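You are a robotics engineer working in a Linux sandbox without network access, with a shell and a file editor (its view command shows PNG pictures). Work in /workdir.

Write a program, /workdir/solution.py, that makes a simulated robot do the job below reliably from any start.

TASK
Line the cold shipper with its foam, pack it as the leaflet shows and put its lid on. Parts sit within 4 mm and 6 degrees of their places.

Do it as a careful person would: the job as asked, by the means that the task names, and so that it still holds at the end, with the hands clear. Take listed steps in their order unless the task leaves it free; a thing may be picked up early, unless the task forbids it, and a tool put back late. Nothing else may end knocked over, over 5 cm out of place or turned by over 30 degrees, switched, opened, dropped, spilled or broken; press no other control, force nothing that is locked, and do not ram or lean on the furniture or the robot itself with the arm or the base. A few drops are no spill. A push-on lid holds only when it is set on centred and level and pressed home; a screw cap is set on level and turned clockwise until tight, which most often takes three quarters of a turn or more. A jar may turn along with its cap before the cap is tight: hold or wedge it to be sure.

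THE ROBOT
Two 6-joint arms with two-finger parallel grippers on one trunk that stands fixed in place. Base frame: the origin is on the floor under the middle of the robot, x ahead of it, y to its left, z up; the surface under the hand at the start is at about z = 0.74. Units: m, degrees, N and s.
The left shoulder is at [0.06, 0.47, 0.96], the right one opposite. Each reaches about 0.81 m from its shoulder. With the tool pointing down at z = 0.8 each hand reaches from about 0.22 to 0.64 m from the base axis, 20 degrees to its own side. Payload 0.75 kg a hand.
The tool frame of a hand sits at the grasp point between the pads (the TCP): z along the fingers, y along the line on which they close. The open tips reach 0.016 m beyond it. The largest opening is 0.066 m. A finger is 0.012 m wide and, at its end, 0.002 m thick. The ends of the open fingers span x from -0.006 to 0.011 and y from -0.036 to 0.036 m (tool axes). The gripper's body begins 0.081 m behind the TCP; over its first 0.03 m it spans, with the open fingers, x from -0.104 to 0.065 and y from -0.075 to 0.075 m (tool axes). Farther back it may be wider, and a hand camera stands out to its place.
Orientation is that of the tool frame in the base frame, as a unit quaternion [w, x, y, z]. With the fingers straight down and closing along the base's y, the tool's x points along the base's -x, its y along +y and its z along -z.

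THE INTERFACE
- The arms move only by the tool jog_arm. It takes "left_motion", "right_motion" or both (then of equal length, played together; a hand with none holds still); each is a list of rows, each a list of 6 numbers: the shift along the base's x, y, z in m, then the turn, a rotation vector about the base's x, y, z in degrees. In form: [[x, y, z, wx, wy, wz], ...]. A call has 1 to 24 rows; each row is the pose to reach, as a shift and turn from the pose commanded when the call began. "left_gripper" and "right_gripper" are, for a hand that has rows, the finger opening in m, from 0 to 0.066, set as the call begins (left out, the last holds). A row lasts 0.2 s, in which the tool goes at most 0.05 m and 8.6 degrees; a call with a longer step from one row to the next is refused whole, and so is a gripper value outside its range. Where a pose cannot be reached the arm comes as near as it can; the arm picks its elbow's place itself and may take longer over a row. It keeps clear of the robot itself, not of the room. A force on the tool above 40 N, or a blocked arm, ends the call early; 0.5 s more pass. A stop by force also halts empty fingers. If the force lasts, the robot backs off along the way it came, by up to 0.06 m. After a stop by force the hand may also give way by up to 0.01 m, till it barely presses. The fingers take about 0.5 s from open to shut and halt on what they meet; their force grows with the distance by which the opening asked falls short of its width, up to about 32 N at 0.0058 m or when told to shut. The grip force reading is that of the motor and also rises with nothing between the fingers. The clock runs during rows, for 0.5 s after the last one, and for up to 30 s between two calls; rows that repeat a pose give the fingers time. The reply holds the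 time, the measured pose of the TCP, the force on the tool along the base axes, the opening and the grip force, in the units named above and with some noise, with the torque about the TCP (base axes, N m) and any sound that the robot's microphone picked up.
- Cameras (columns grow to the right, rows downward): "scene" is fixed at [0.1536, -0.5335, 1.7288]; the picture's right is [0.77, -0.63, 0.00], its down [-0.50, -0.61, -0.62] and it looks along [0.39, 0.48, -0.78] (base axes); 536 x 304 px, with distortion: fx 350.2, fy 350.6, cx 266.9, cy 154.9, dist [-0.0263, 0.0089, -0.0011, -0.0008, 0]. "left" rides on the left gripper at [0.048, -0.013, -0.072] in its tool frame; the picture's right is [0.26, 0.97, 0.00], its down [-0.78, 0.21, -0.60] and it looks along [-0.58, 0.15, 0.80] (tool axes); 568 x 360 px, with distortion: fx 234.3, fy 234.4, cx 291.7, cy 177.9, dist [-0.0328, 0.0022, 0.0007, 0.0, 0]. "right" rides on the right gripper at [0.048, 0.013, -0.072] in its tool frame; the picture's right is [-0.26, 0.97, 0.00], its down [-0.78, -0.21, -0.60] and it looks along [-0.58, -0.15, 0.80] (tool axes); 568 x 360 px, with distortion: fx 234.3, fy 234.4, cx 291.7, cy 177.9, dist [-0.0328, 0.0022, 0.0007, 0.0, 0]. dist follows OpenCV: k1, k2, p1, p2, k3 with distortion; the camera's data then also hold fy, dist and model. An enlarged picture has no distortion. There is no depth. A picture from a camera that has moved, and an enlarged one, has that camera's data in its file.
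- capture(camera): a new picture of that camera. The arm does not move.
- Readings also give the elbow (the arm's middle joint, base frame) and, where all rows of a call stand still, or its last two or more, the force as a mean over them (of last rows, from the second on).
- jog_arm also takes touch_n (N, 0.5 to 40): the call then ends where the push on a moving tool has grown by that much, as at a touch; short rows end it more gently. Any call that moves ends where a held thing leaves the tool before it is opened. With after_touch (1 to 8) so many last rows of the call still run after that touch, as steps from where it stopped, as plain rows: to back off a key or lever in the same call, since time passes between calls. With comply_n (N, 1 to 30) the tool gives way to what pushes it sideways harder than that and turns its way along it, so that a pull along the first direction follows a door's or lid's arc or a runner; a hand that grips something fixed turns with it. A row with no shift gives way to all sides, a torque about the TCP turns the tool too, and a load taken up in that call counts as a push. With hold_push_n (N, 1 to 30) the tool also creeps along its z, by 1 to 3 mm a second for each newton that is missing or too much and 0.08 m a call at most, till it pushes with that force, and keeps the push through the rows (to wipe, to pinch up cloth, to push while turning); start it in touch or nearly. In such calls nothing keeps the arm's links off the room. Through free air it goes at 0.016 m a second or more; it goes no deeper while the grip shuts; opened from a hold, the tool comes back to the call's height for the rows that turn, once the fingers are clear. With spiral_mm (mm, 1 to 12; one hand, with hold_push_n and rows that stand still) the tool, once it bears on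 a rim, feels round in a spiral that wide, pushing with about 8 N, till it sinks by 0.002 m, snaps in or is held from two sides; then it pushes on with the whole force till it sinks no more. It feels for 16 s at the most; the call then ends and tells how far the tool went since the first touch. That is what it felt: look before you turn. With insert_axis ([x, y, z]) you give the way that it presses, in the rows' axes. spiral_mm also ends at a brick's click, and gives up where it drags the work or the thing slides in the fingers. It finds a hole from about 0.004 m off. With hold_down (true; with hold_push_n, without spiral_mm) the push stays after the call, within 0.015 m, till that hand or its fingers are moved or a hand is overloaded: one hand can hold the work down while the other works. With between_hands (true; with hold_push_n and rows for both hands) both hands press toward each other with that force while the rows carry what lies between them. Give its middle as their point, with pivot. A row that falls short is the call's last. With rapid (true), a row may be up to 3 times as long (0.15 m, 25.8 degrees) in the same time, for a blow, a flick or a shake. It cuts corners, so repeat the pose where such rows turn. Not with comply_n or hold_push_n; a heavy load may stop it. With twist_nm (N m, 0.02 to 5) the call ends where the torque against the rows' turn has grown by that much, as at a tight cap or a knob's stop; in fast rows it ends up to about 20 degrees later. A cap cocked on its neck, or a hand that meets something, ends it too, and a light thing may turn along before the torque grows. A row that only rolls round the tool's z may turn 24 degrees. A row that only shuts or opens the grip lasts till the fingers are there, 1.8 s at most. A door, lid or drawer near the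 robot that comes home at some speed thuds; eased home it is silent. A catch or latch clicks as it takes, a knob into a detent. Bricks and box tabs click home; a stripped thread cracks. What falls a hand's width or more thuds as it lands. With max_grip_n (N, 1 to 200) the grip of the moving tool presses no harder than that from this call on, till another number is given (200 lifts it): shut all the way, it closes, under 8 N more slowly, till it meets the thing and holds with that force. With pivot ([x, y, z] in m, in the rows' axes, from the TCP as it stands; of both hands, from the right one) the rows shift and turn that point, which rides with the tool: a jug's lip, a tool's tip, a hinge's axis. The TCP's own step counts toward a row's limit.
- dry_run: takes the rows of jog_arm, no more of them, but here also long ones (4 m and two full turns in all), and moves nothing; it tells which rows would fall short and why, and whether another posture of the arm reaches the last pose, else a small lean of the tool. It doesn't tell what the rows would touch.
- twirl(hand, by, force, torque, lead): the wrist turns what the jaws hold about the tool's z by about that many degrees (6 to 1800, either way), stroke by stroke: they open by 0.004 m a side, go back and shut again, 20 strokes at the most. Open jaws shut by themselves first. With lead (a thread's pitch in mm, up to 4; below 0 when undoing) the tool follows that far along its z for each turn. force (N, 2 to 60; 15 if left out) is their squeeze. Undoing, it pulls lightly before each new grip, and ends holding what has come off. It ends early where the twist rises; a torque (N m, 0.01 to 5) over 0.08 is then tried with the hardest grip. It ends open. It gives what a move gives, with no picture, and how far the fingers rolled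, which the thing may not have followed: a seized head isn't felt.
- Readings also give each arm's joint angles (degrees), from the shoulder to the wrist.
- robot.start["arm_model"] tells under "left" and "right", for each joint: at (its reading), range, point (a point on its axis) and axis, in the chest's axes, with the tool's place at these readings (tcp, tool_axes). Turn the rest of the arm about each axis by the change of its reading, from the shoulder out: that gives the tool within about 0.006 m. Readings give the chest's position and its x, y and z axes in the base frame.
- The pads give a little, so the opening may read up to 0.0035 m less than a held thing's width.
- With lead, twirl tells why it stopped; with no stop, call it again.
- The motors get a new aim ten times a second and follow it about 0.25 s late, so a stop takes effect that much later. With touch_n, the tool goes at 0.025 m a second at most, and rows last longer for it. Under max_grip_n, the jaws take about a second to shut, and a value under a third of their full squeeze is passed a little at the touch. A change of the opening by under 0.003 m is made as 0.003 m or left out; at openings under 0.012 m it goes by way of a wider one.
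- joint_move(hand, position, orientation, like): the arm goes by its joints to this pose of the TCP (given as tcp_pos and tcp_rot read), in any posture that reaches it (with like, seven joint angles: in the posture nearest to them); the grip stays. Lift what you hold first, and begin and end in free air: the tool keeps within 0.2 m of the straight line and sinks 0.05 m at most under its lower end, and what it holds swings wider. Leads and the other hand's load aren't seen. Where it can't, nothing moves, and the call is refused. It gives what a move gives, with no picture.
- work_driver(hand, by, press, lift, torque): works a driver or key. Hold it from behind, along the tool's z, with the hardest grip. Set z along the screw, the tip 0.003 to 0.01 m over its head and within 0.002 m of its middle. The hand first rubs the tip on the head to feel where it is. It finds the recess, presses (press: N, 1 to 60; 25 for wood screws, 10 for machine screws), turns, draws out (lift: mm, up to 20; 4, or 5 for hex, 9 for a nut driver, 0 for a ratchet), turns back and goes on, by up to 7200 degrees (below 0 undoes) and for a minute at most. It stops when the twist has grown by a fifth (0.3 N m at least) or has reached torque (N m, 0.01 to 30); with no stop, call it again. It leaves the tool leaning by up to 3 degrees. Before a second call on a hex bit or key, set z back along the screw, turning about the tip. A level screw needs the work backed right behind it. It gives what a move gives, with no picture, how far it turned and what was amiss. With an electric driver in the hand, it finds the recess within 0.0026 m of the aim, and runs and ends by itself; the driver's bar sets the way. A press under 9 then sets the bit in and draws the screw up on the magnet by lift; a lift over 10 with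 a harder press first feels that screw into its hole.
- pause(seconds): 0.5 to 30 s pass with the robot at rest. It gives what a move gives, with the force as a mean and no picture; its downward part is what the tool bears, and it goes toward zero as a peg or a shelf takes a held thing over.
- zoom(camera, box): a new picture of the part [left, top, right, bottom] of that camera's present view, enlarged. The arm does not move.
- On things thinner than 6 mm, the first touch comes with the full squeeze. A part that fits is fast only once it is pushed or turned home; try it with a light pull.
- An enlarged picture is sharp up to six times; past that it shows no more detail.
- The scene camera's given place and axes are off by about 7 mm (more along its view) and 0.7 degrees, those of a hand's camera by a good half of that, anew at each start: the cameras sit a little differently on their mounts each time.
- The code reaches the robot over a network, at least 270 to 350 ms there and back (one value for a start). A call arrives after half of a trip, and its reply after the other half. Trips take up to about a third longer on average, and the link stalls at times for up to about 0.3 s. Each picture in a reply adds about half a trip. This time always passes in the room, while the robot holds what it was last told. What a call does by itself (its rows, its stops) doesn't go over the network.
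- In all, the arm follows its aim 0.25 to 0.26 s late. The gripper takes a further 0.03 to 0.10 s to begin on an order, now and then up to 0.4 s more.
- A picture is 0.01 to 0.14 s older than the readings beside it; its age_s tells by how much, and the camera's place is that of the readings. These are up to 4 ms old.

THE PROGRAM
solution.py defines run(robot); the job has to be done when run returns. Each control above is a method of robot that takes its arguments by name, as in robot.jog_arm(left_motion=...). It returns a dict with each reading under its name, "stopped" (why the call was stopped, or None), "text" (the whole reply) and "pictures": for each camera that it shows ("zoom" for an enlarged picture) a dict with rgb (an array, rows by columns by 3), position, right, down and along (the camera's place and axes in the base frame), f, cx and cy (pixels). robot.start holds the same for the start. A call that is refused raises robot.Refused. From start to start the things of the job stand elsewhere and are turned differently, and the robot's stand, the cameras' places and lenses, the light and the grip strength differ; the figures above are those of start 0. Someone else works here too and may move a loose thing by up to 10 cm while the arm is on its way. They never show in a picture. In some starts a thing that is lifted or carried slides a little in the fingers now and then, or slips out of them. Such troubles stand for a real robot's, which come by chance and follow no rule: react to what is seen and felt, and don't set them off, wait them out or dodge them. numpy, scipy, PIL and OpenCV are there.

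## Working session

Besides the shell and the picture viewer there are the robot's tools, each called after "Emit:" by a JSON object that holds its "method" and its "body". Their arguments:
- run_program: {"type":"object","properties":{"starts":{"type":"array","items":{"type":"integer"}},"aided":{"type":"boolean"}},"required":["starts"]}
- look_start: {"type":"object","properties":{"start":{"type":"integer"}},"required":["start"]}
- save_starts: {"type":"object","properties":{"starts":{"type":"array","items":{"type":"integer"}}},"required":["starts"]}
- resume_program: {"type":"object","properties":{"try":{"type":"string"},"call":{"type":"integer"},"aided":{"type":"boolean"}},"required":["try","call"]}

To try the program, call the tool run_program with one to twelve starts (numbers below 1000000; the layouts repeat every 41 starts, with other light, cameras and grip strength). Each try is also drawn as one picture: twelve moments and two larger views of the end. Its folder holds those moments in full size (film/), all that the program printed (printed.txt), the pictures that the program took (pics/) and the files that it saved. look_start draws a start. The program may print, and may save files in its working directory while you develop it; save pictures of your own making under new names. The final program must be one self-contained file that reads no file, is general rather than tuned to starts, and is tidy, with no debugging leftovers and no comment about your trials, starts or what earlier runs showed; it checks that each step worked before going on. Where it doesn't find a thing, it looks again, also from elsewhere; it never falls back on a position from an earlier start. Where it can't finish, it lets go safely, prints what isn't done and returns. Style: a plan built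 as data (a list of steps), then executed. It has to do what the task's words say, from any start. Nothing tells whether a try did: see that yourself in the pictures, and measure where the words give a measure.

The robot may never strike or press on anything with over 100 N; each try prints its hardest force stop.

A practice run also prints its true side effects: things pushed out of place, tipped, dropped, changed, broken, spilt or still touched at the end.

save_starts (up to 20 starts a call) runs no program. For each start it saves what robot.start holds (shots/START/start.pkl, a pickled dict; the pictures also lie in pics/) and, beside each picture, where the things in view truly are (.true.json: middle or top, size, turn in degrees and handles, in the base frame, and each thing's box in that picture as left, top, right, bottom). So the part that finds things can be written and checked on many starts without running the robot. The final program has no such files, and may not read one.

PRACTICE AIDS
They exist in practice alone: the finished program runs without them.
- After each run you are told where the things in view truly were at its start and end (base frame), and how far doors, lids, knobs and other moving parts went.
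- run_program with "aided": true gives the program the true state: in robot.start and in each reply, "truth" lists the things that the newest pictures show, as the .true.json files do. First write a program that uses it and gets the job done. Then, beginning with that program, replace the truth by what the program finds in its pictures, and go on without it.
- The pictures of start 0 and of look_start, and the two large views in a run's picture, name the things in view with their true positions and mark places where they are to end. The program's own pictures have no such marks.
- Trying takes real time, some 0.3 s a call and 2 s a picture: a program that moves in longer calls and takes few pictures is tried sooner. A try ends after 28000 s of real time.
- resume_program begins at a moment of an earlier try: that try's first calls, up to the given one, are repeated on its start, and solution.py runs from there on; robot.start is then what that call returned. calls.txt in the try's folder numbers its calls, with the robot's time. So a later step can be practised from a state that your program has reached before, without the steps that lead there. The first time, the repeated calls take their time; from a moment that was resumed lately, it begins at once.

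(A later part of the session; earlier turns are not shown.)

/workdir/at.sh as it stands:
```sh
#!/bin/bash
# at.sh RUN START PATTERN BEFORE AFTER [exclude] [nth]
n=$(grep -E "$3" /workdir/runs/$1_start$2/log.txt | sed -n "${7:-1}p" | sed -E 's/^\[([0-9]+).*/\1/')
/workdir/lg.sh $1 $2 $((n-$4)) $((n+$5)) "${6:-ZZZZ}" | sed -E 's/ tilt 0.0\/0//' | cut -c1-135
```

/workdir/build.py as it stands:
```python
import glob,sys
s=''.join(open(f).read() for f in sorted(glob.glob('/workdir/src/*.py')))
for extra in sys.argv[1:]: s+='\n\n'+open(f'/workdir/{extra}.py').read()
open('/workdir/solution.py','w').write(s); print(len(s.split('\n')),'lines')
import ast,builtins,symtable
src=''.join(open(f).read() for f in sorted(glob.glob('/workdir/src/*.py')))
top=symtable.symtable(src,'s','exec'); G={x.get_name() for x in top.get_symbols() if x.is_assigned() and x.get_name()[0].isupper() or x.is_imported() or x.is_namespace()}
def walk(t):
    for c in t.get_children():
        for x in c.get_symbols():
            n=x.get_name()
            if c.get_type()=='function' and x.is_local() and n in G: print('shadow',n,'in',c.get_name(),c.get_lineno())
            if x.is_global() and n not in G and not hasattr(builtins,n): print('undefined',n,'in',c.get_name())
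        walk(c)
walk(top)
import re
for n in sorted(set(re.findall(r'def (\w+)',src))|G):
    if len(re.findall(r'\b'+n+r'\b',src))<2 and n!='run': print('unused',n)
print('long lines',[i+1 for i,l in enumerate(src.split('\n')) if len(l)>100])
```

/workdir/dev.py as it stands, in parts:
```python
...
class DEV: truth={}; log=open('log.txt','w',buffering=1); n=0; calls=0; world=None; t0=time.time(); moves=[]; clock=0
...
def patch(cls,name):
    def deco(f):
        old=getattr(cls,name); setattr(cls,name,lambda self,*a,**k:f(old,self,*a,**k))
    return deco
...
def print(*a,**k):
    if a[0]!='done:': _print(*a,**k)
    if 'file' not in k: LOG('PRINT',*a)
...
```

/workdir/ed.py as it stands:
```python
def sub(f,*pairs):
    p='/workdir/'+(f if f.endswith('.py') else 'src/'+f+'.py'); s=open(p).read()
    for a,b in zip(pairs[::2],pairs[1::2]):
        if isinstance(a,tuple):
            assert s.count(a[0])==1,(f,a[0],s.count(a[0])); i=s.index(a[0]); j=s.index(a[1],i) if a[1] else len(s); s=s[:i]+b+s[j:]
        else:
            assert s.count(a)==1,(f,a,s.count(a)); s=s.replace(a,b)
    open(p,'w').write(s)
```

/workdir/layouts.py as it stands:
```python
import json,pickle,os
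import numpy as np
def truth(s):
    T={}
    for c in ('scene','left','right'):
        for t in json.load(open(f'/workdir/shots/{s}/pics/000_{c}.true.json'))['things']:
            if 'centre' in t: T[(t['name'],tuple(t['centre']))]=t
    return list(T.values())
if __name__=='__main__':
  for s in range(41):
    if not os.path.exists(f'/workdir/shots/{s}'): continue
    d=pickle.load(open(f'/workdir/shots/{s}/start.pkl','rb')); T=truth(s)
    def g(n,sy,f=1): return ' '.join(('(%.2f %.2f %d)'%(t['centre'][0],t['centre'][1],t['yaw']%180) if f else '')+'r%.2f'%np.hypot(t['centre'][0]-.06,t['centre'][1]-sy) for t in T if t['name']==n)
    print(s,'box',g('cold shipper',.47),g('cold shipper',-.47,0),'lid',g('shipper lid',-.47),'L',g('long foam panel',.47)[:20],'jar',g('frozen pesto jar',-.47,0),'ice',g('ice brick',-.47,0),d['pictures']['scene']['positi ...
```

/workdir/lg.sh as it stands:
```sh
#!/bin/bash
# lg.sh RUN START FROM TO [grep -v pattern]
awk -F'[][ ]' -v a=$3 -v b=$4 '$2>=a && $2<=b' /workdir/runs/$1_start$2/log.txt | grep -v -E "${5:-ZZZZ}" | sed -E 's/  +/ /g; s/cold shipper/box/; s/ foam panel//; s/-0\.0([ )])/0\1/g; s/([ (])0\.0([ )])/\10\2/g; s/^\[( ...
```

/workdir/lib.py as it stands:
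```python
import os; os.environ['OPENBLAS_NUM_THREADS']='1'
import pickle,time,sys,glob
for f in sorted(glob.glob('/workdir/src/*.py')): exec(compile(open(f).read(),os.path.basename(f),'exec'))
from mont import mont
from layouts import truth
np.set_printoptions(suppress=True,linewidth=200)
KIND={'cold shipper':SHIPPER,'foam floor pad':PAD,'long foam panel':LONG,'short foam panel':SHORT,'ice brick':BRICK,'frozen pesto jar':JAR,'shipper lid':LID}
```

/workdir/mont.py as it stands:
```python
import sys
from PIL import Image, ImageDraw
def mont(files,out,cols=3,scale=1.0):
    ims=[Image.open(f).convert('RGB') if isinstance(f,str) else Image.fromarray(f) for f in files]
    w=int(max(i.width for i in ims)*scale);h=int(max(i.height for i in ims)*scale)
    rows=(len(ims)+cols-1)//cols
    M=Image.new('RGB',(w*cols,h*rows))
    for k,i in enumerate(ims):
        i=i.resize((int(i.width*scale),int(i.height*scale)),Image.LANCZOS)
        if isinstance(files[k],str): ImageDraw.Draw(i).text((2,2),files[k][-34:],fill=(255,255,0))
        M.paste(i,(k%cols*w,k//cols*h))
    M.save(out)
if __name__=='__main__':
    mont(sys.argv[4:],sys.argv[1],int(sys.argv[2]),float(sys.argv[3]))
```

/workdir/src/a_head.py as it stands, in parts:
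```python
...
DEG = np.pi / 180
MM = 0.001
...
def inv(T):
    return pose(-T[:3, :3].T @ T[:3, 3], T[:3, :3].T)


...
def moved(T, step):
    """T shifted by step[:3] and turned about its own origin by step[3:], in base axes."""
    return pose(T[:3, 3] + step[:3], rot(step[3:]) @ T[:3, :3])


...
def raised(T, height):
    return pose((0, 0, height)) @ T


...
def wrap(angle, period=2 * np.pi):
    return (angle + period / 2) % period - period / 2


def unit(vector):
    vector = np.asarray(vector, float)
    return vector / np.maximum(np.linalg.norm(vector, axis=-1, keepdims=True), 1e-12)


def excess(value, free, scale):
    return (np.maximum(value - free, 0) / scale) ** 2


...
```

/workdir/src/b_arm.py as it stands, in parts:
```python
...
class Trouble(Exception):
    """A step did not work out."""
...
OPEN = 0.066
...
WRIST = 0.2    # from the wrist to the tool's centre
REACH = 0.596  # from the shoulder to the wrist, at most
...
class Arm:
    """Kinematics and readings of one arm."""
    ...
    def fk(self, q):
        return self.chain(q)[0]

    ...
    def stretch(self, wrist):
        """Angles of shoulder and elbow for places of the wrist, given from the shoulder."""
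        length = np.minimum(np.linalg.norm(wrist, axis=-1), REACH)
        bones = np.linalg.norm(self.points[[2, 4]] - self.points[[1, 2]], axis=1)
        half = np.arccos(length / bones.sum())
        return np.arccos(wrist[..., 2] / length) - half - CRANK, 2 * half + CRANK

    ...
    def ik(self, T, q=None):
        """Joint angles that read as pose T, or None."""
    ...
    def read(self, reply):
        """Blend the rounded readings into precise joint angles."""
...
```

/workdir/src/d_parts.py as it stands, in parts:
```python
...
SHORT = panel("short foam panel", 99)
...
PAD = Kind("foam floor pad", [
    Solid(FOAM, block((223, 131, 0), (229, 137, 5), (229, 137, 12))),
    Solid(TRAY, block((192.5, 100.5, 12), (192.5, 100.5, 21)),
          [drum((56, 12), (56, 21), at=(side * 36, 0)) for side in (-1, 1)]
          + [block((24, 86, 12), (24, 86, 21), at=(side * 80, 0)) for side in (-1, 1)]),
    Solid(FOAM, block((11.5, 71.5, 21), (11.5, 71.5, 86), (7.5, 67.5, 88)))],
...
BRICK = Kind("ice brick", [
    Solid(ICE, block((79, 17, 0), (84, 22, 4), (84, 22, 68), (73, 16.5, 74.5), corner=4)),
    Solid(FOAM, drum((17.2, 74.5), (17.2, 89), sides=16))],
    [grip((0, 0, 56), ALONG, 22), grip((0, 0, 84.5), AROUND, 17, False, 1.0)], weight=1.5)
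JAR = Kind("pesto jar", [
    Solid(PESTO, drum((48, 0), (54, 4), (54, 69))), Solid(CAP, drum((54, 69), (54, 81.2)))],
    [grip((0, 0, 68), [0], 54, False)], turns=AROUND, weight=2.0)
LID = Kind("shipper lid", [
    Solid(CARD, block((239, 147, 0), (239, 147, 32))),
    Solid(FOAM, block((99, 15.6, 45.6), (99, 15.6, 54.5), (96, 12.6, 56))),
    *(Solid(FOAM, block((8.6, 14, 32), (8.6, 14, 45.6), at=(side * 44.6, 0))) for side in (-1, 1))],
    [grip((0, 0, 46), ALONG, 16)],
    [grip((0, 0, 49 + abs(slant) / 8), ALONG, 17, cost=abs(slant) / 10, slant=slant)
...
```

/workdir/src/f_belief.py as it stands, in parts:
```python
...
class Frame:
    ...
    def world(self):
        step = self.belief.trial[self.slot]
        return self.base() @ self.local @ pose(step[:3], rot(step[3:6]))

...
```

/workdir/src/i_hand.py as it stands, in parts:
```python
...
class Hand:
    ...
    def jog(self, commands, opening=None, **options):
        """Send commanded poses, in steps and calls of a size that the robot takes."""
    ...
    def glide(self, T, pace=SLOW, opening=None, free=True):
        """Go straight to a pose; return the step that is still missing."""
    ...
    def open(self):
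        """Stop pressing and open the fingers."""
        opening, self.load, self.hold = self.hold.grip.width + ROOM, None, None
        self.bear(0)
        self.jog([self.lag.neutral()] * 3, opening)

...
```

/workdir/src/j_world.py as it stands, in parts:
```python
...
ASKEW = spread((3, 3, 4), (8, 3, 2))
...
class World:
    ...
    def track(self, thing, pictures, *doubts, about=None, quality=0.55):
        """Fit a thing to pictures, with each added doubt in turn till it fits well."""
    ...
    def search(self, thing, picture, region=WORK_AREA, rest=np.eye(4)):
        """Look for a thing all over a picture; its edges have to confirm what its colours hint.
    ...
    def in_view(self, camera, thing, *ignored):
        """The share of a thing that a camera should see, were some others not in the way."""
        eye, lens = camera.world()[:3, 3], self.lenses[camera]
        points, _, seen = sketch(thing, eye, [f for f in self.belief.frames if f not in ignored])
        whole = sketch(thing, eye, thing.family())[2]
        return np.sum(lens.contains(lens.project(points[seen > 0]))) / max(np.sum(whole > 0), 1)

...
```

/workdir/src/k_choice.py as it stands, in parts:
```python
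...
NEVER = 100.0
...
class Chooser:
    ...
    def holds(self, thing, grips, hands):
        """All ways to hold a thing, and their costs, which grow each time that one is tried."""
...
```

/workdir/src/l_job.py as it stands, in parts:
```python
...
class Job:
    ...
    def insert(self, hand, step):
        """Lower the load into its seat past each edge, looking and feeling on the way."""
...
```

```bash
cd /workdir && cat > /tmp/a.py <<'E'
import sys; sys.path.insert(0,'/workdir')
from lib import *
M=pickle.load(open('runs/020_start21/moves.pkl','rb')); a=Arm('right',pickle.load(open('shots/21/start.pkl','rb')))
print((a.limits.T/DEG).round(0))
for m in M[-6:]:
    if m[0]=='right': print((m[4]/DEG).round(1),(m[3]/DEG).round(1),a.fk(m[4])[:3,3].round(3), (a.ik(raised(a.fk(m[4]),-.025),m[4])/DEG).round(1))
E
python3 /tmp/a.py; cat > a_mem.py <<'E'
import glob,re,sys,numpy as np,collections
A=[];P=collections.defaultdict(list)
for f in sorted(glob.glob(f'runs/{sys.argv[1]}_*/log.txt')):
    L=open(f).read().split('\n'); lid=False
    for i,l in enumerate(L):
        if 'GRASP' in l: lid='lid' in l
        if 'not where it was' in l: break
        tag=f.split('/')[1][9:]+'@'+l.split(' ')[0][1:]
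        if ' mem ' in l and "', '" in L[i-1] and float(re.search(r' q([\d.]+)',L[i-1])[1])>0.72:
            for k,q,n in re.findall(r'(\w+):(\d+)/(\d+)',l): A.append((round(int(n)*(0.4-int(q)/100),1),k,int(q),int(n),lid,tag))
        if 'PLACED' in l:
            m=next(x for x in L[i::-1] if ' mem ' in x); name=l.split('PLACED ')[1][:2]
            ms=[(int(n),int(q)) for k,q,n in re.findall(r'(\w+):(\d+)/(\d+)',m) if k==name]; n,q=max(ms); P[l.split('PLACED ')[1][:5]].append((q,n,tag))
print(sorted([a for a in A if not a[4]])[::-1][:8]);print(sorted([a for a in A if a[4]])[::-1][:8])
for k,v in P.items(): print(k,np.median([x[0] for x in v]),np.median([x[1] for x in v]),sorted(v)[:3])
E
python3 a_mem.py 020
```

```text
[[-171. -100.   24. -171.   12. -171.]
 [ 171.   69.  174.  171.  122.  171.]]
[(4.4, 'fo', 23, 26, False, '0@462'), (3.4, 'fo', 28, 28, False, '20@406'), (1.6, 'fo', 36, 41, False, '8@348'), (0.4, 'fo', 39, 41, False, '0@335'), (0.4, 'fo', 39, 41, False, '0@335'), (0.2, 'sh', 37, 5, False, '21@252'), (0.2, 'sh', 17, 1, False, '2@284'), (0.1, 'sh', 38, 5, False, '21@262')]
[(2.3, 'ic', 14, 9, True, '19@457'), (2.3, 'ic', 14, 9, True, '19@457'), (2.3, 'ic', 1, 6, True, '9@395'), (2.0, 'pe', 6, 6, True, '16@425'), (1.9, 'pe', 13, 7, True, '19@457'), (1.9, 'pe', 13, 7, True, '19@457'), (1.9, 'ic', 2, 5, True, '9@395'), (1.8, 'pe', 15, 7, True, '19@457')]
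foam  92.5 363.0 [(84, 326, '2@74'), (84, 414, '6@72'), (86, 387, '18@73')]
long  87.0 88.0 [(74, 95, '3@96'), (76, 69, '21@115'), (80, 94, '3@129')]
short 82.5 40.5 [(54, 35, '6@181'), (67, 35, '9@224'), (70, 22, '0@181')]
ice b 95.0 58.5 [(78, 70, '16@302'), (92, 46, '0@274'), (92, 63, '0@347')]
pesto 82.0 76.0 [(65, 76, '0@407'), (72, 70, '9@343'), (72, 87, '18@342')]
shipp 97.0 214.5 [(94, 172, '8@389'), (96, 200, '16@412'), (97, 229, '18@452')]
```

```bash
cd /workdir && sed -i 's/for m in M\[-6:\]:/for m in [m for m in M if m[0]=="right" and m[6]=="pesto jar"][:5]:/' /tmp/a.py && python3 /tmp/a.py
```

```text
[[-171. -100.   24. -171.   12. -171.]
 [ 171.   69.  174.  171.  122.  171.]]
[38.  56.4 50.  -0.1 34.7 -2.9] [38.1 53.3 49.2 -0.5 34.2 -2.7] [ 0.609 -0.041  0.837] [38.  58.7 50.5 -0.1 31.9 -2.9]
[37.9 51.5 38.3 -0.6 51.1 -2.4] [37.7 49.3 36.9 -0.5 51.1 -2.4] [ 0.612 -0.043  0.946] [37.9 51.9 42.4 -0.7 46.6 -2.3]
[ 62.8  14.1 102.1 -24.3  27.9  32.1] [ 63.   12.1 101.9 -24.4  27.5  32. ] [ 0.332 -0.025  0.949] [ 62.8  16.3 104.2 -28.2  24.1  36.4]
[ 63.   26.3 108.8 -58.5  13.   68.1] [ 63.2  25.8 108.6 -59.2  12.7  68.8] [ 0.33  -0.025  0.836] [ 63.   29.8 109.  -74.3  11.5  84.3]
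[ 62.7  13.9 102.3 -24.1  27.6  31.7] [ 62.6  12.  101.2 -24.9  27.5  32.2] [ 0.332 -0.025  0.95 ] [ 62.7  16.1 104.4 -28.   23.8  36. ]
```

```bash
cd /workdir && python3 - <<'E'
from ed import sub
sub('k_choice',('def strain(','def crowding'),'''def posture(tool, T):
    """Length of the arm, stoop of its shoulder, and bend and twist of its wrist at some poses."""
    arm = T[..., :3, 3] - WRIST * T[..., :3, 2]
    stoop, elbow = tool.arm.stretch(arm)
    bearing = np.arctan2(arm[..., 1], arm[..., 0])
    level = (T[..., 0, 2] + 1j * T[..., 1, 2]) * np.exp(-1j * bearing)
    along = (T[..., 2, 2] + 1j * level.real) * np.exp(-1j * (stoop + elbow))
    roll = wrap(np.arctan2(-T[..., 0, 1], T[..., 1, 1]) - bearing)
    return (np.linalg.norm(arm, axis=-1), stoop - tool.offsets[1], np.arccos(along.real),
            abs(np.arctan2(level.imag, along.imag)), abs(roll))


def strain(holds, poses, lift, slack=0.0):
    """How awkward each hold (first axis) is for its arm, at and above each of some poses."""
    costs = []
    for hold in holds:
        T = inv(hold.hand.tool.parent.world()) @ poses @ hold.tool
        _, stoop, bend, twist, roll = posture(hold.hand.tool, T)
        length = np.linalg.norm(T[..., :3, 3] - WRIST * T[..., :3, 2] + (0, 0, lift), axis=-1)
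        beyond = ((length > REACH - 2 * MM + slack) | (stoop > 67.5 * DEG) | (bend < 14 * DEG)
                  | (twist > 80 * DEG) | (roll > 150 * DEG))
        costs.append(excess(length, 0.53, 0.05) + excess(-length, -0.28, 0.04)
                     + excess(stoop, 63 * DEG, 3 * DEG) + excess(roll, 50 * DEG, 55 * DEG)
                     + excess(abs(bend - 68 * DEG), 38 * DEG, 10 * DEG)
                     + excess(twist, 45 * DEG, 25 * DEG) + NEVER * beyond)
    return np.array(costs)


''')
sub('k_choice','''    """Length of the arm, stoop of its shoulder, and bend and twist of its wrist at some poses."""''',
'''    """Stoop of an arm's shoulder, and bend, twist and roll of its wrist, at some poses."""''',
'''    return (np.linalg.norm(arm, axis=-1), stoop - tool.offsets[1], np.arccos(along.real),
            abs(np.arctan2(level.imag, along.imag)), abs(roll))''','''    twist = np.arctan2(level.imag, along.imag)
    return stoop - tool.offsets[1], np.arccos(along.real), abs(twist), abs(roll)''',
'_, stoop, bend, twist, roll =','stoop, bend, twist, roll =',
'self.world, self.uses = world, Counter()','self.world, self.uses, self.visited = world, Counter(), [np.zeros(3)]',
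'''axis=1) / 0.3)
''','''axis=1) / 0.3
                + excess(np.sum(cdist(spots[:, :3, 3], self.visited) < 0.04, 1), 1, 0.5))
''','''        return holds[best], spots[few[spot], twin]''','''        self.visited.append(spots[few[spot], twin, :3, 3])
        return holds[best], spots[few[spot], twin]''')
sub('b_arm','[69, 24, 12]','[69, 24, 6]')
sub('g_track','if lack > 2]','if lack > 3]')
sub('j_world','''            if part.parent and not self.track(part, pictures, ASKEW, about=np.eye(4), quality=0.7):
''','''            if not part.parent or max(self.in_view(p.camera, part) for p in pictures) < 0.3:
                continue
            if not self.track(part, pictures, ASKEW, about=np.eye(4), quality=0.7):
''')
E
cat t_plan.py; (for g in "0 1 2 3" "4 5 6 7" "8 9 10 11" "12 13 14 15" "16 17 18 19" "20 21 22 23" "24 25 26" "27 28 29"; do python3 t_plan.py $g > /tmp/plan_${g%% *}.txt 2>&1 & done; wait); nproc; cat /tmp/plan_{0,4,8,12,16,20,24,27}.txt | cut -c1-200
```

```text
from lib import *
from multiprocessing import Pool
class R: Refused=KeyError
def build(s):
    r=R(); r.start=pickle.load(open(f'shots/{s}/start.pkl','rb')); j=Job(r); w=j.world; T=truth(s)
    free=list(w.things)
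    for t in T:
        k=KIND.get(t['name'])
        if k and k not in (LONG,SHORT):
            th=next(x for x in free if x.kind is k); free.remove(th); th.put(flat(*t['centre'][:2],(t['yaw']+90*(k is BRICK))*DEG),on_bench(1,1)); th.show()
    far=max(t['centre'] for t in T if t['name']=='long foam panel'); w.rack.put(flat(far[0]-.055,far[1],-np.pi/2),on_bench(1,1)); w.rack.show()
    c=w.bench.cells; top=(c[:,0]>far[0]-0.34)&(c[:,1]<far[1]+0.15); lf=[t for t in T if t['name']=='cold shipper leaflet']
    cl=(np.abs(c[:,0]-lf[0]['centre'][0])<.1)&(np.abs(c[:,1]-lf[0]['centre'][1])<.22) if lf else top&False
    w.bench.bare.flat[:]=top&~cl; w.bench.covered.flat[:]=cl
    return j
def P(T): return '(%.2f %.2f %d)'%(*T[:2,3],yaw_of(T)/DEG)
def H(h): return h.hand.name[0].upper()+'%d'%round(np.arccos(-h.tool[2,2])/DEG)
def TL(h,th):
    T=th.world()@h.tool; a=np.linalg.norm(between(T,h.hand.within_reach(T)))/DEG; return '~%d'%a if a>1 else ''
def job(s):
    j=build(s); w=j.world; c=j.chooser; t0=time.time(); o=f'{s}: '+P(w.shipper.world())
    if not all(t.solids for t in w.things): return o+' missing'
    try:
        
        for step in PLAN:
            th=j.remaining()[0][1]; d,r=np.ravel(c.ways(step,th,w.shipper.world()[None])); o+=' |'
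            while (sl:=c.shipper_slide(j.remaining()) or min(d,r)>=NEVER and c.part_slide(th)):
                sl[0].local=sl[2]; o+='SL'+H(sl[1])+'s%d'%(sl[1].grip.slant/DEG)*bool(sl[1].grip.slant)+P(sl[2]); th=j.remaining()[0][1]; d,r=np.ravel(c.ways(step,th,w.shipper.world()[None]))
            if r<d:
                h,sp=c.relay(step,th); o+=H(h)+TL(h,th)+'>'; th.local=sp; d,r=np.ravel(c.ways(step,th,w.shipper.world()[None]))
            h=c.direct(step,th); o+=H(h)+TL(h,th)+' %.0f'%d+'!'*int(r<d); th.put(c.seat(step,h),spread(1,1),w.shipper); j.done[step]=th
    except Trouble as e: o+=str(e)
    return o+' %.0fs'%(time.time()-t0)
if __name__=='__main__':
  for o in Pool(2).map(job,[int(a) for a in sys.argv[1:]] or range(30),1): print(o)
Still running in the background as job /tmp/bash_jobs.1000/c370bcd83d26 (pid 6326).
```

```bash
cat /tmp/plan_{0,4,8,12,16,20,24,27}.txt | sed -E 's/0\.([0-9])/.\1/g; s/ \|/|/g' | cut -c1-190
```

```text
0: (.44 .05 -7)|SLL10(.38 .09 -97)L0 3|L10 5|L10 6|L20 1|L0 0|R0>L20 2|R10>L20 5|R0>L10 4|R50>L10 4|SLR41s-40(.61 -.30 -143)R30 2 555s
1: (.42 .10 56)|SLL0(.33 .07 86)L0 3|L0 4|L10 5|L0 0|L20 2|R40 4|R0 4|R30>L10 4|R40>R10 4|R20 1 419s
2: (.48 .08 -43)|SLL10(.35 .09 -102)L0 3|L10 5|L10 5|L10 1|L0 0|L20 3|R0>L20 4|R0>R10 5|R0>L10 4|R30 1 376s
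3: (.41 .14 164)|SLL0(.38 .14 179)L0 3|L0 4|L10 5|L0 0|L10 1|L20 3|R0>L10 1|R0>L0 2|R0>L0 1|R20>L30 1 249s
4: (.47 .15 -110)|SLL0(.40 .16 -95)L0 3|L0 5|L10 6|L10 0|L0 0|R20>L20 2|R0>L20 3|R0>L0 2|R0>L10 4|SLR33s-32(.58 -.24 63)R10>L40 3 549s
5: (.54 .05 1)|SLL20(.43 .12 -89)L0 3|L10 6|L10~11 9|L20 2|L0 0|L30 4|R0>L30 5|R0>L10 4|R0>L10 4|R50 5 512s
6: (.47 .11 146)|SLL10(.34 .07 86)L0 3|L0 4|L10 5|L0 0|L20 2|L20 5|R0 3|L50>L0 2|R10 4|R20 1 286s
7: (.51 -.01 -98)|SLR30(.39 -.01 -7)SLL0(.36 .00 7)L20 3|L0 4|L30 8|L30 1|L10 0|R30 3|R0 2|R10 4|R0 2|R10 1 246s
8: (.42 .01 -109)|SLL0(.36 -.00 -109)L20 3|L30 6|L10 5|L30 2|L0 0|R0 2|R30 3|R0 2|R10 5|R10 0 354s
9: (.43 .05 3)|SLL0(.36 .01 3)L20 3|L0 4|L30 7|L30 2|L0 0|R30 3|R0 2|R10 5|R0 2|R10 1 288s
10: (.41 .05 -62)|SLL0(.32 .03 -91)L0 3|L10 4|L10 5|L30 3|L0 0|R0 2|R30 3|R0 2|R10 5|R10 0 376s
11: (.58 .09 87)|SLL20(.49 .10 117)L0 4|SLL0(.41 .22 117)L0 5|L10 6|L0 0|L0 1|R10>L0 2|R0>L10 1|L0 3|R10>L0 2|R10>L30 2 387s
12: (.57 .10 29)|SLL10(.42 .14 0)L0 3|L0 5|L10 6|L20 1|L0 0|L40 4|R10>L0 3|R0>L0 2|R0>L0 2|R20>L30 2 509s
13: (.52 .01 57)|SLR0(.32 .03 87)L0 3|L0 4|L10 5|L0 0|L30 3|R30 3|R0 2|R10 5|R0 2|R10 0 410s
14: (.46 .08 -106)|SLL0(.38 .11 -91)L0 3|L10 5|L10 6|L20 1|L0 0|R0>L20 2|R0>L20 4|R0>L10 4|R0>L10 4|R40 2 386s
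15: (.51 -.04 12)|SLR20(.36 .06 72)L0 3|L0 4|L10 5|L0 0|L20 1|L20 4|R0 3|R0>L10 4|R10 4|R20 2 297s
16: (.46 .01 25)|SLL0(.35 -.02 -4)L20 3|L10 4|L40 7|L30 3|L10 0|R20 2|R0 2|R0 3|R0 2|R30 2 337s
17: (.54 .07 -167)|SLL10(.42 .10 178)L0 3|L10 5|L10 6|L0 0|L30 2|R0>L10 3|R0>L20 2|R0>L0 2|R0>L10 4|R20>L40 3 480s
18: (.42 .12 -26)|SLL0(.33 .11 -87)L0 3|L0 4|L10 5|L10 1|L0 0|R0>L20 2|SLL0(.33 -.01 -87)R20 2|R0 1|R0 3|R20 1 390s
19: (.55 .12 -114)|SLL0(.50 .19 -174)L0 3|L10 5|L10 6|L0 0|L30 3|R20>L0 2|L30 3|L0 1|L0 3|SLR25s-16(.58 -.24 -115)R10>L30 1 323s
20: (.46 .17 -10)|SLL0(.35 .11 19)L0 3|L0 5|L0 5|L0 0|L0 0|L10 1|L30 4|R0>L0 2|R0>L0 2|R30 2 437s
21: (.48 .12 -163)|SLL0(.42 .13 -178)L0 3|L10 5|L10 6|L0 0|L20 2|L20 4|R0>L20 2|R40>L0 2|R0>L0 2|R30>L40 3 434s
22: (.45 .03 180)|SLL0(.37 -.00 180)L20 3|L30 7|L10 5|L10 0|L30 3|R0 3|R30 3|R0 2|R10 5|R20 1 305s
23: (.44 .12 -8)|L0 3|L10 4|L10 6|L30 3|L0 0|R10>L20 2|R0>L0 3|SLL0(.41 -.06 6)R0 3|L40>R10 4|R10 2 290s
24: (.49 .08 9)|SLL0(.39 .08 9)L0 3|L0 4|L10 5|L20 1|L0 0|L30 3|SLL0(.37 -.04 -6)R0 2|R0 2|R0 3|R10 1 394s
25: (.46 .10 87)|SLL0(.41 .12 72)L0 3|L0 5|L10 6|L0 0|L10 1|L20 3|R0>L20 2|R0>L10 4|R0>L0 3|R40 3 542s
26: (.47 .09 -9)|SLL10(.39 .10 -99)L0 3|L10 5|L10 6|L20 1|L0 0|R0>L20 2|R0>L20 4|R0>L10 4|R0>L10 4|R40 2 366s
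27: (.44 .15 51)|L0 3|L0 5|L0 7|L0 0|L0 1|L20 4|L30 4|R0>L0 3|R0>L0 3|R50 4 424s
28: (.53 .04 -110)|SLL20(.42 .10 175)L0 3|L10 5|L10 6|L0 0|L30 3|R10>L10 3|R10>L40 4|L20>L0 1|R0>L10 4|R10>L40 3 505s
29: (.42 .16 110)|L0 3|L0 5|L10 6|L0 0|L20 2|L20 5|L30 4|R0>L0 2|R0>L0 2|R20>L40 4 332s
```

```bash
cd /workdir && grep -E "GRASP|glide|held thing left|search" runs/020_start19/log.txt | grep -m1 -B4 -A7 -E "held thing left" | cut -c1-150
```

```text
[180 309]  glide l (531 495 860) by (0 -1 -10) miss (0.4 -0.9 0.4 -0.0 -0.2 -0.0) F (0 -1 3) w44.0
[181 311]  glide l (531 495 834) by (0 -1 -26) miss (-0.1 0.5 -0.2 -0.1 -0.1 0.1) F (1 0 3) w44.0
[184 315]  glide l (530 496 858) by (0 0 25) miss (-0.4 0.5 -0.1 0.0 0.1 -0.0) F (-1 1 -5) w9.0
[185 317]  glide l (531 496 970) by (0 0 111) miss (0.7 1.6 0.6 -0.1 0.1 0.1) F (-0 1 -4) w9.0
[187 325] TEXT jog_arm ['stopped in row 11 (left hand): the held thing left the tool; the commanded pose is now the measured one']
[188 326] PRINT trouble: stopped in row 11 (left hand): the held thing left the tool; the commanded pose is now the measured one
[192 336]  glide l (240 700 1020) by (-286 505 51) miss (0.8 -0.5 -0.1 0.0 -0.2 -0.0) F (-4 -5 -3) w43.7
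[195 345]  glide r (240 -700 1020) by (-49 -630 19) miss (-0.3 0.1 0.4 -0.4 -0.2 -0.2) F (-3 4 -3) w66.0
[198 345] search short foam panel 89 (0.607 0.206) -48
[199 353]  glide l (300 200 1050) by (61 -501 29) miss (-0.2 -0.4 0.3 0.0 0.0 -0.1) F (-6 7 -4) w43.7
[201 360]  glide r (300 -200 1050) by (60 500 31) miss (-0.9 1.3 -0.6 0.0 -0.2 0.2) F (-5 -6 -4) w66.0
[202 360] GRASP short foam panel left (0.607 0.207 0.833) head -48 lean 20 w18
```

```bash
cd /workdir && python3 - <<'E'
from ed import sub
sub('i_hand','FAST, SLOW, CREEP = 0.022, 0.008, 0.004','FAST, CARRY, SLOW, CREEP = 0.022, 0.013, 0.008, 0.004',
'self.glide(end, self.FAST, opening)','self.glide(end, self.CARRY if self.load else self.FAST, opening)')
E
cat > drop.py <<'E'
# ---- dev fault injection
FAULTS={22:(JAR,60,0.03),24:(BRICK,40,0.03),25:(LID,0,0.12),26:(PAD,8,0.08),27:(BRICK,-40,0.03),29:(SHORT,0,0.03)}
@patch(Job,'lift')
def _(old,self,thing,hold):
    old(self,thing,hold)
    if not hasattr(DEV,'fault'):
        DEV.fault=next((f for s,f in FAULTS.items() if pickle.load(open(f'/workdir/shots/{s}/start.pkl','rb'))['left_tcp_pos']==self.world.robot.start['left_tcp_pos']),None)
    if DEV.fault and DEV.fault[0] is thing.kind:
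        _,tilt,h=DEV.fault; DEV.fault=None; hand=hold.hand; print('INJECT',thing.name)
        hand.glide(raised(hand.tool.world(),h-0.025+0.001))
        T=thing.world(); axis=T[:3,0] if thing.kind is not JAR else hand.tool.world()[:3,0]*[1,1,0]
        hand.glide(moved(hand.tool.world(),np.r_[0,0,0,unit(axis)*tilt*DEG]),0.02)
        hand.load=None; hand.jog([hand.arm.command]*4,OPEN); hand.glide(raised(hand.tool.world(),0.05)); hand.jog([hand.arm.command]*3,0); hand.load=thing
        raise Trouble('injected drop')
E
python3 build.py dev drop
```

```text
2086 lines
long lines []
```

Emit:
{"method": "run_program", "body": {"starts": [22,24,25,26,27,29], "aided": true}}

```text
start 22: the program ran to its end; ended at 802 s after 495 calls; force stops 0; side effects: none; picture: runs/021_start22/film.png
truly, at the start (base frame, m): cold shipper middle [0.445, 0.029, 0.781], turned 180.0 degrees; foam floor pad middle [0.339, 0.234, 0.784], turned -92.0 degrees; long foam panel middle [0.59, 0.33, 0.788], turned -90.0 degrees; short foam panel middle [0.48, 0.394, 0.788], turned -90.0 degrees; ice brick middle [0.363, -0.163, 0.784], turned -98.0 degrees; frozen pesto jar middle [0.373, -0.32, 0.781], turned -88.0 degrees; long foam panel middle [0.535, 0.33, 0.788], turned -90.0 degrees; short foam panel middle [0.48, 0.266, 0.788], turned -90.0 degrees; ice brick middle [0.351, -0.217, 0.784], turned -86.0 degrees; frozen pesto jar middle [0.334, -0.464, 0.781], turned 87.0 degrees; shipper lid middle [0.538, -0.247, 0.768], turned -114.0 degrees
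truly, at the end (base frame, m): cold shipper middle [0.355, -0.014, 0.781], turned 180.0 degrees; foam floor pad middle [0.356, -0.014, 0.788], turned 180.0 degrees; long foam panel middle [0.356, -0.074, 0.804], turned 0.0 degrees; short foam panel middle [0.251, -0.014, 0.804], turned -90.0 degrees; long foam panel middle [0.356, 0.045, 0.804], turned 0.0 degrees; ice brick middle [0.276, -0.014, 0.8], turned 0.0 degrees; shipper lid middle [0.355, -0.016, 0.852], turned -180.0 degrees; frozen sausage stromboli middle [0.475, -0.508, 0.756], turned -87.0 degrees; brown pizza box lid flap middle [0.43, -0.592, 0.741], turned to 0.0 degrees (shut 90.0, open 0.0)
truly, parts that move: brown pizza box lid flap turns from 90 (shut) to 0 (open) degrees: 0 at the start, 0 to 0 on the way, 0 at the end; brown pizza box left lid wing turns from 90 (shut) to 0 (open) degrees: 0 at the start, 0 to 0 on the way, 0 at the end; brown pizza box lid turns from 90 (shut) to 0 (open) degrees: -0 at the start, -0 to -0 on the way, -0 at the end; brown pizza box left back ear turns from 90 (shut) to 0 (open) degrees: 0 at the start, 0 to 0 on the way, 0 at the end; brown pizza box back wall turns from 90 (shut) to 0 (open) degrees: -0 at the start, -0 to -0 on the way, -0 at the end; brown pizza box right lid wing turns from 90 (shut) to 0 (open) degrees: 0 at the start, 0 to 0 on the way, 0 at the end
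INJECT pesto jar
trouble: injected drop
calls 495 pics 239 clock 802 real 749 cpu 94

start 24: the program ran to its end; ended at 505 s after 270 calls; force stops 0; side effects: none; picture: runs/021_start24/film.png
truly, at the start (base frame, m): cold shipper middle [0.492, 0.079, 0.781], turned 9.0 degrees; foam floor pad middle [0.363, 0.325, 0.784], turned -92.0 degrees; long foam panel middle [0.59, 0.33, 0.788], turned -90.0 degrees; short foam panel middle [0.48, 0.394, 0.788], turned -90.0 degrees; ice brick middle [0.379, -0.113, 0.784], turned -81.0 degrees; frozen pesto jar middle [0.37, -0.327, 0.781], turned 106.0 degrees; long foam panel middle [0.535, 0.33, 0.788], turned -90.0 degrees; short foam panel middle [0.48, 0.266, 0.788], turned -90.0 degrees; ice brick middle [0.306, -0.174, 0.784], turned -78.0 degrees; frozen pesto jar middle [0.282, -0.457, 0.781], turned 81.0 degrees; shipper lid middle [0.591, -0.289, 0.768], turned -67.0 degrees; cold shipper leaflet middle [0.792, 0.131, 0.873], turned -87.0 degrees
truly, at the end (base frame, m): cold shipper middle [0.353, 0.022, 0.781], turned 8.0 degrees; foam floor pad middle [0.354, 0.021, 0.788], turned -172.0 degrees; long foam panel middle [0.363, -0.037, 0.804], turned 8.0 degrees; short foam panel middle [0.249, 0.006, 0.804], turned -82.0 degrees; ice brick middle [0.355, -0.131, 0.751], turned 99.0 degrees; frozen pesto jar middle [0.37, -0.327, 0.781], turned 106.0 degrees; long foam panel middle [0.345, 0.081, 0.804], turned 8.0 degrees; short foam panel middle [0.458, 0.037, 0.804], turned -82.0 degrees; ice brick middle [0.306, -0.18, 0.784], turned -87.0 degrees; frozen pesto jar middle [0.282, -0.457, 0.781], turned 81.0 degrees; shipper lid middle [0.591, -0.289, 0.768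], turned -67.0 degrees; frozen sausage stromboli middle [0.475, -0.508, 0.756], turned -87.0 degrees; brown pizza box lid flap middle [0.43, -0.592, 0.741], turned to 0.0 degrees (shut 90.0, open 0.0)
truly, parts that move: brown pizza box lid flap turns from 90 (shut) to 0 (open) degrees: 0 at the start, 0 to 0 on the way, 0 at the end; brown pizza box left lid wing turns from 90 (shut) to 0 (open) degrees: 0 at the start, 0 to 0 on the way, 0 at the end; brown pizza box lid turns from 90 (shut) to 0 (open) degrees: -0 at the start, -0 to -0 on the way, -0 at the end; brown pizza box left back ear turns from 90 (shut) to 0 (open) degrees: 0 at the start, 0 to 0 on the way, 0 at the end; brown pizza box back wall turns from 90 (shut) to 0 (open) degrees: -0 at the start, -0 to -0 on the way, -0 at the end
INJECT ice brick
trouble: injected drop
trouble: no hand can bring the ice brick to its seat
trouble: no hand can bring the ice brick to its seat
trouble: no hand can bring the ice brick to its seat
trouble: no hand can bring the ice brick to its seat
trouble: no hand can bring the ice brick to its seat
trouble: no hand can bring the ice brick to its seat
trouble: no hand can bring the ice brick to its seat
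NOT done: put the first ice brick in its slot
NOT done: put the second ice brick in its slot
NOT done: put the first jar in its pocket
NOT done: put the second jar in its pocket
NOT done: put the lid on
calls 270 pics 125 clock 504 real 451 cpu 99

start 25: the program ran to its end; ended at 889 s after 508 calls; force stops 0; side effects: none; picture: runs/021_start25/film.png
truly, at the start (base frame, m): cold shipper middle [0.458, 0.102, 0.781], turned 87.0 degrees; foam floor pad middle [0.405, 0.416, 0.784], turned -92.0 degrees; long foam panel middle [0.64, 0.38, 0.788], turned -90.0 degrees; short foam panel middle [0.53, 0.444, 0.788], turned -90.0 degrees; ice brick middle [0.354, -0.063, 0.784], turned -99.0 degrees; frozen pesto jar middle [0.464, -0.253, 0.781], turned -96.0 degrees; long foam panel middle [0.585, 0.38, 0.788], turned -90.0 degrees; short foam panel middle [0.53, 0.316, 0.788], turned -90.0 degrees; ice brick middle [0.437, -0.157, 0.784], turned -102.0 degrees; frozen pesto jar middle [0.339, -0.366, 0.781], turned 176.0 degrees; shipper lid middle [0.71, -0.261, 0.768], turned -176.0 degrees; frozen sausage stromboli middle [0.525, -0.458, 0.756], turned -87.0 degrees
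truly, at the end (base frame, m): cold shipper middle [0.377, 0.114, 0.781], turned 89.0 degrees; foam floor pad middle [0.377, 0.114, 0.788], turned -90.0 degrees; long foam panel middle [0.317, 0.116, 0.804], turned -91.0 degrees; short foam panel middle [0.378, 0.22, 0.804], turned -1.0 degrees; ice brick middle [0.378, 0.034, 0.8], turned -90.0 degrees; frozen pesto jar middle [0.378, 0.077, 0.797], turned -103.0 degrees; long foam panel middle [0.437, 0.114, 0.804], turned -90.0 degrees; short foam panel middle [0.377, 0.008, 0.804], turned -1.0 degrees; ice brick middle [0.377, 0.195, 0.8], turned 90.0 degrees; frozen pesto jar middle [0.378, 0.149, 0.797], turned -164.0 degrees; shipper lid middle [0.376, 0.114, 0.852], turned -91.0 degrees
truly, parts that move: brown pizza box lid flap turns from 90 (shut) to 0 (open) degrees: 0 at the start, 0 to 0 on the way, 0 at the end; brown pizza box left lid wing turns from 90 (shut) to 0 (open) degrees: 0 at the start, 0 to 0 on the way, 0 at the end; brown pizza box lid turns from 90 (shut) to 0 (open) degrees: -0 at the start, -0 to -0 on the way, -0 at the end; brown pizza box left back ear turns from 90 (shut) to 0 (open) degrees: 0 at the start, 0 to 0 on the way, 0 at the end; brown pizza box left side turns from 90 (shut) to 0 (open) degrees: 0 at the start, 0 to 0 on the way, 0 at the end; brown pizza box back wall turns from 90 (shut) to 0 (open) degrees: -0 at the start, -0 to -0 on the way, -0 at the end; brown pizza box right lid wing turns from 90 (shut) to 0 (open) degrees: 0 at the start, 0 to 0 on the way, 0 at the end
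INJECT shipper lid
trouble: injected drop
calls 508 pics 209 clock 889 real 785 cpu 113

start 26: the program ran to its end; ended at 936 s after 534 calls; force stops 0; side effects: none; picture: runs/021_start26/film.png
truly, at the start (base frame, m): cold shipper middle [0.47, 0.087, 0.781], turned -9.0 degrees; foam floor pad middle [0.411, 0.391, 0.784], turned -86.0 degrees; long foam panel middle [0.64, 0.38, 0.788], turned -90.0 degrees; short foam panel middle [0.53, 0.444, 0.788], turned -90.0 degrees; ice brick middle [0.42, -0.087, 0.784], turned -86.0 degrees; frozen pesto jar middle [0.443, -0.263, 0.781], turned -84.0 degrees; long foam panel middle [0.585, 0.38, 0.788], turned -90.0 degrees; short foam panel middle [0.53, 0.316, 0.788], turned -90.0 degrees; ice brick middle [0.447, -0.156, 0.784], turned -107.0 degrees; frozen pesto jar middle [0.398, -0.351, 0.781], turned 138.0 degrees; shipper lid middle [0.604, -0.164, 0.768], turned -99.0 degrees
truly, at the end (base frame, m): cold shipper middle [0.366, 0.111, 0.781], turned -100.0 degrees; foam floor pad middle [0.367, 0.11, 0.788], turned -100.0 degrees; long foam panel middle [0.307, 0.121, 0.804], turned -100.0 degrees; short foam panel middle [0.385, 0.213, 0.804], turned -9.0 degrees; ice brick middle [0.355, 0.031, 0.8], turned -100.0 degrees; frozen pesto jar middle [0.361, 0.073, 0.797], turned -74.0 degrees; long foam panel middle [0.425, 0.1, 0.804], turned -100.0 degrees; short foam panel middle [0.35, 0.006, 0.804], turned -10.0 degrees; ice brick middle [0.381, 0.189, 0.8], turned 81.0 degrees; frozen pesto jar middle [0.373, 0.145, 0.797], turned -139.0 degrees; shipper lid middle [0.366, 0.111, 0.852], turned -100.0 degrees
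truly, parts that move: brown pizza box lid flap turns from 90 (shut) to 0 (open) degrees: 0 at the start, 0 to 0 on the way, 0 at the end; brown pizza box left lid wing turns from 90 (shut) to 0 (open) degrees: 0 at the start, 0 to 0 on the way, 0 at the end; brown pizza box lid turns from 90 (shut) to 0 (open) degrees: -0 at the start, -0 to -0 on the way, -0 at the end; brown pizza box back wall turns from 90 (shut) to 0 (open) degrees: -0 at the start, -0 to -0 on the way, -0 at the end; brown pizza box right lid wing turns from 90 (shut) to 0 (open) degrees: 0 at the start, 0 to 0 on the way, 0 at the end
INJECT foam floor pad
trouble: injected drop
trouble: the shipper lid has been moved
calls 534 pics 230 clock 936 real 824 cpu 113

start 27: the program ran to its end; ended at 626 s after 331 calls; force stops 0; side effects: none; picture: runs/021_start27/film.png
truly, at the start (base frame, m): cold shipper middle [0.438, 0.153, 0.781], turned 52.0 degrees; foam floor pad middle [0.405, 0.442, 0.784], turned -89.0 degrees; long foam panel middle [0.64, 0.43, 0.788], turned -90.0 degrees; short foam panel middle [0.53, 0.494, 0.788], turned -90.0 degrees; ice brick middle [0.426, -0.058, 0.784], turned -96.0 degrees; frozen pesto jar middle [0.398, -0.33, 0.781], turned -134.0 degrees; long foam panel middle [0.585, 0.43, 0.788], turned -90.0 degrees; short foam panel middle [0.53, 0.366, 0.788], turned -90.0 degrees; ice brick middle [0.396, -0.112, 0.784], turned -89.0 degrees; frozen pesto jar middle [0.463, -0.198, 0.781], turned -179.0 degrees; shipper lid middle [0.59, -0.16, 0.768], turned -90.0 degrees
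truly, at the end (base frame, m): cold shipper middle [0.382, 0.286, 0.781], turned 92.0 degrees; foam floor pad middle [0.382, 0.286, 0.788], turned -87.0 degrees; long foam panel middle [0.442, 0.288, 0.804], turned -88.0 degrees; short foam panel middle [0.385, 0.18, 0.804], turned -178.0 degrees; ice brick middle [0.434, -0.074, 0.751], turned 101.0 degrees; frozen pesto jar middle [0.398, -0.33, 0.781], turned -134.0 degrees; long foam panel middle [0.321, 0.282, 0.804], turned -87.0 degrees; short foam panel middle [0.379, 0.392, 0.804], turned 2.0 degrees; ice brick middle [0.386, -0.178, 0.751], turned 76.0 degrees; frozen pesto jar middle [0.463, -0.198, 0.781], turned -179.0 degrees; shipper lid middle [0.59, -0.16, 0.768], turned -90.0 degrees; frozen sausage stromboli middle [0.525, -0.408, 0.756], turned -87.0 degrees
truly, parts that move: brown pizza box lid flap turns from 90 (shut) to 0 (open) degrees: 0 at the start, 0 to 0 on the way, 0 at the end; brown pizza box left lid wing turns from 90 (shut) to 0 (open) degrees: 0 at the start, 0 to 0 on the way, 0 at the end; brown pizza box lid turns from 90 (shut) to 0 (open) degrees: -0 at the start, -0 to -0 on the way, -0 at the end; brown pizza box left back ear turns from 90 (shut) to 0 (open) degrees: 0 at the start, 0 to 0 on the way, 0 at the end; brown pizza box left side turns from 90 (shut) to 0 (open) degrees: 0 at the start, 0 to 0 on the way, 0 at the end; brown pizza box back wall turns from 90 (shut) to 0 (open) degrees: -0 at the start, -0 to -0 on the way, -0 at the end; brown pizza box right lid wing turns from 90 (shut) to 0 (open) degrees: 0 at the start, 0 to 0 on the way, 0 at the end
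INJECT ice brick
trouble: injected drop
trouble: the ice brick is not where it was
trouble: the cold shipper has left the fingers
trouble: the fingers did not get down around the ice brick
trouble: the fingers did not get down around the ice brick
trouble: the fingers did not get down around the ice brick
trouble: the fingers did not get down around the ice brick
NOT done: put the first ice brick in its slot
NOT done: put the second ice brick in its slot
NOT done: put the first jar in its pocket
NOT done: put the second jar in its pocket
NOT done: put the lid on
calls 331 pics 152 clock 626 real 551 cpu 112

start 29: the program ran to its end; ended at 899 s after 485 calls; force stops 0; side effects: none; picture: runs/021_start29/film.png
truly, at the start (base frame, m): cold shipper middle [0.416, 0.162, 0.781], turned 110.0 degrees; foam floor pad middle [0.388, 0.438, 0.784], turned -85.0 degrees; long foam panel middle [0.64, 0.43, 0.788], turned -90.0 degrees; short foam panel middle [0.53, 0.494, 0.788], turned -90.0 degrees; ice brick middle [0.423, -0.017, 0.784], turned -72.0 degrees; frozen pesto jar middle [0.439, -0.249, 0.781], turned 49.0 degrees; long foam panel middle [0.585, 0.43, 0.788], turned -90.0 degrees; short foam panel middle [0.53, 0.366, 0.788], turned -90.0 degrees; ice brick middle [0.379, -0.126, 0.784], turned -97.0 degrees; frozen pesto jar middle [0.353, -0.212, 0.781], turned -99.0 degrees; shipper lid middle [0.591, -0.208, 0.768], turned -94.0 degrees
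truly, at the end (base frame, m): cold shipper middle [0.425, 0.165, 0.781], turned 111.0 degrees; shipper lid middle [0.426, 0.164, 0.852], turned -68.0 degrees
truly, parts that move: brown pizza box lid flap turns from 90 (shut) to 0 (open) degrees: 0 at the start, 0 to 0 on the way, 0 at the end; brown pizza box left lid wing turns from 90 (shut) to 0 (open) degrees: 0 at the start, 0 to 0 on the way, 0 at the end; brown pizza box lid turns from 90 (shut) to 0 (open) degrees: -0 at the start, -0 to -0 on the way, -0 at the end; brown pizza box left back ear turns from 90 (shut) to 0 (open) degrees: 0 at the start, 0 to 0 on the way, 0 at the end; brown pizza box left side turns from 90 (shut) to 0 (open) degrees: 0 at the start, 0 to 0 on the way, 0 at the end; brown pizza box back wall turns from 90 (shut) to 0 (open) degrees: -0 at the start, -0 to -0 on the way, -0 at the end; brown pizza box right lid wing turns from 90 (shut) to 0 (open) degrees: 0 at the start, 0 to 0 on the way, 0 at the end
trouble: the foam floor pad has been moved
INJECT short foam panel
trouble: injected drop
calls 485 pics 200 clock 899 real 777 cpu 106
```

```bash
cd /workdir && for s in 22 24 27 29; do echo == $s; grep -A400 INJECT runs/021_start$s/log.txt | grep -E "GRASP|search|PRINT|PLACED" | head -$((s==27?16:6)) | cut -c1-120; done; ./at.sh 021 27 "did not get down" 6 0 mem; python3 mont.py /tmp/m.png 2 1.3 $(ls runs/021_start24/film/* | tail -1) $(ls runs/021_start27/film/* | tail -1)
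```

```text
== 22
[319 533] PRINT INJECT pesto jar
[324 544] PRINT trouble: injected drop
[334 564] search pesto jar 155 (0.377 -0.398) -20
[338 578] GRASP pesto jar right (0.379 -0.399 0.816) head 12 lean 0 w54
[375 634] PLACED pesto jar est(36.1 -0.1 56.3) yaw -30.1 tilt 0.7 true(37.0 0.0 57.0) yaw -11 tilt 0
[375 634] GRASP pesto jar right (0.337 -0.465 0.816) head -12 lean 0 w54
== 24
[241 408] PRINT INJECT ice brick
[246 419] PRINT trouble: injected drop
[258 440] search ice brick 114 none
[260 449] search ice brick 117 none
[260 449] search ice brick 117 none
[265 459] search ice brick 118 none
== 27
[210 336] PRINT INJECT ice brick
[215 348] PRINT trouble: injected drop
[227 369] search ice brick 105 none
[231 379] search ice brick 109 none
[232 379] search ice brick 109 (0.396 -0.133) -16
[234 393] GRASP ice brick left (0.394 -0.108 0.832) head -88 lean 30 w17
[244 411] search ice brick 117 none
[245 411] search ice brick 120 none
[247 411] search ice brick 121 none
[247 411] PRINT trouble: the ice brick is not where it was
[258 440] search ice brick 123 none
[262 450] search ice brick 126 none
[262 450] search ice brick 126 none
[265 463] search ice brick 129 none
[266 463] search ice brick 129 (0.430 -0.101) -170
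[266 463] GRASP cold shipper left (0.363 0.161 0.816) head -127 lean 0 w22
== 29
[132 240] PRINT INJECT short foam panel
[137 249] PRINT trouble: injected drop
[153 284] GRASP short foam panel left (0.530 0.364 0.833) head -90 lean 20 w18
[192 355] PLACED short foam panel est(105.8 -0.4 63.1) yaw -0.8 tilt 1.1 true(105.7 -0.9 64.0) yaw -1 tilt 0
[192 355] GRASP short foam panel left (0.534 0.493 0.831) head 90 lean 0 w18
[234 418] PLACED short foam panel est(-107.0 0.8 63.6) yaw -0.1 tilt 0.3 true(-105.9 1.3 64.0) yaw 0 tilt 0
298 glide l (416 -11 886) by (-31 -265 -5) miss (-0.2 -1.3 -0.5 0.5 -0.1 0.1) F (6 -5 -4) w66.0
299 glide l (416 -11 814) by (-0 -1 -73) miss (0 -0.7 0.4 0.1 0 -0.2) F (1 0 3) w66.0
301 fit ice brick [l144, r145] q0.98 w0.96 s82 z3.7 d(-0.2 0 -0.7 0 0.2 0) err(-0.4 1.9 0) yaw -4.1 tilt 90.0/90
302 glide l (416 -12 789) by (0 -4 -24) miss (-0.8 0.9 -0.5 0 0.4 0.1) F (-5 7 3) w43.0
303 glide l (416 -12 779) by (-1 1 -11) miss (0.2 -0.6 0.7 -0.4 0.2 0) F (-5 5 3) w43.0
304 glide l (416 -12 756) by (0 -1 -22) miss (-2.7 4.2 -9.1 0.9 0.5 -0.4) F (-4 6 9) w43.0
304 PRINT trouble: the fingers did not get down around the ice brick
```

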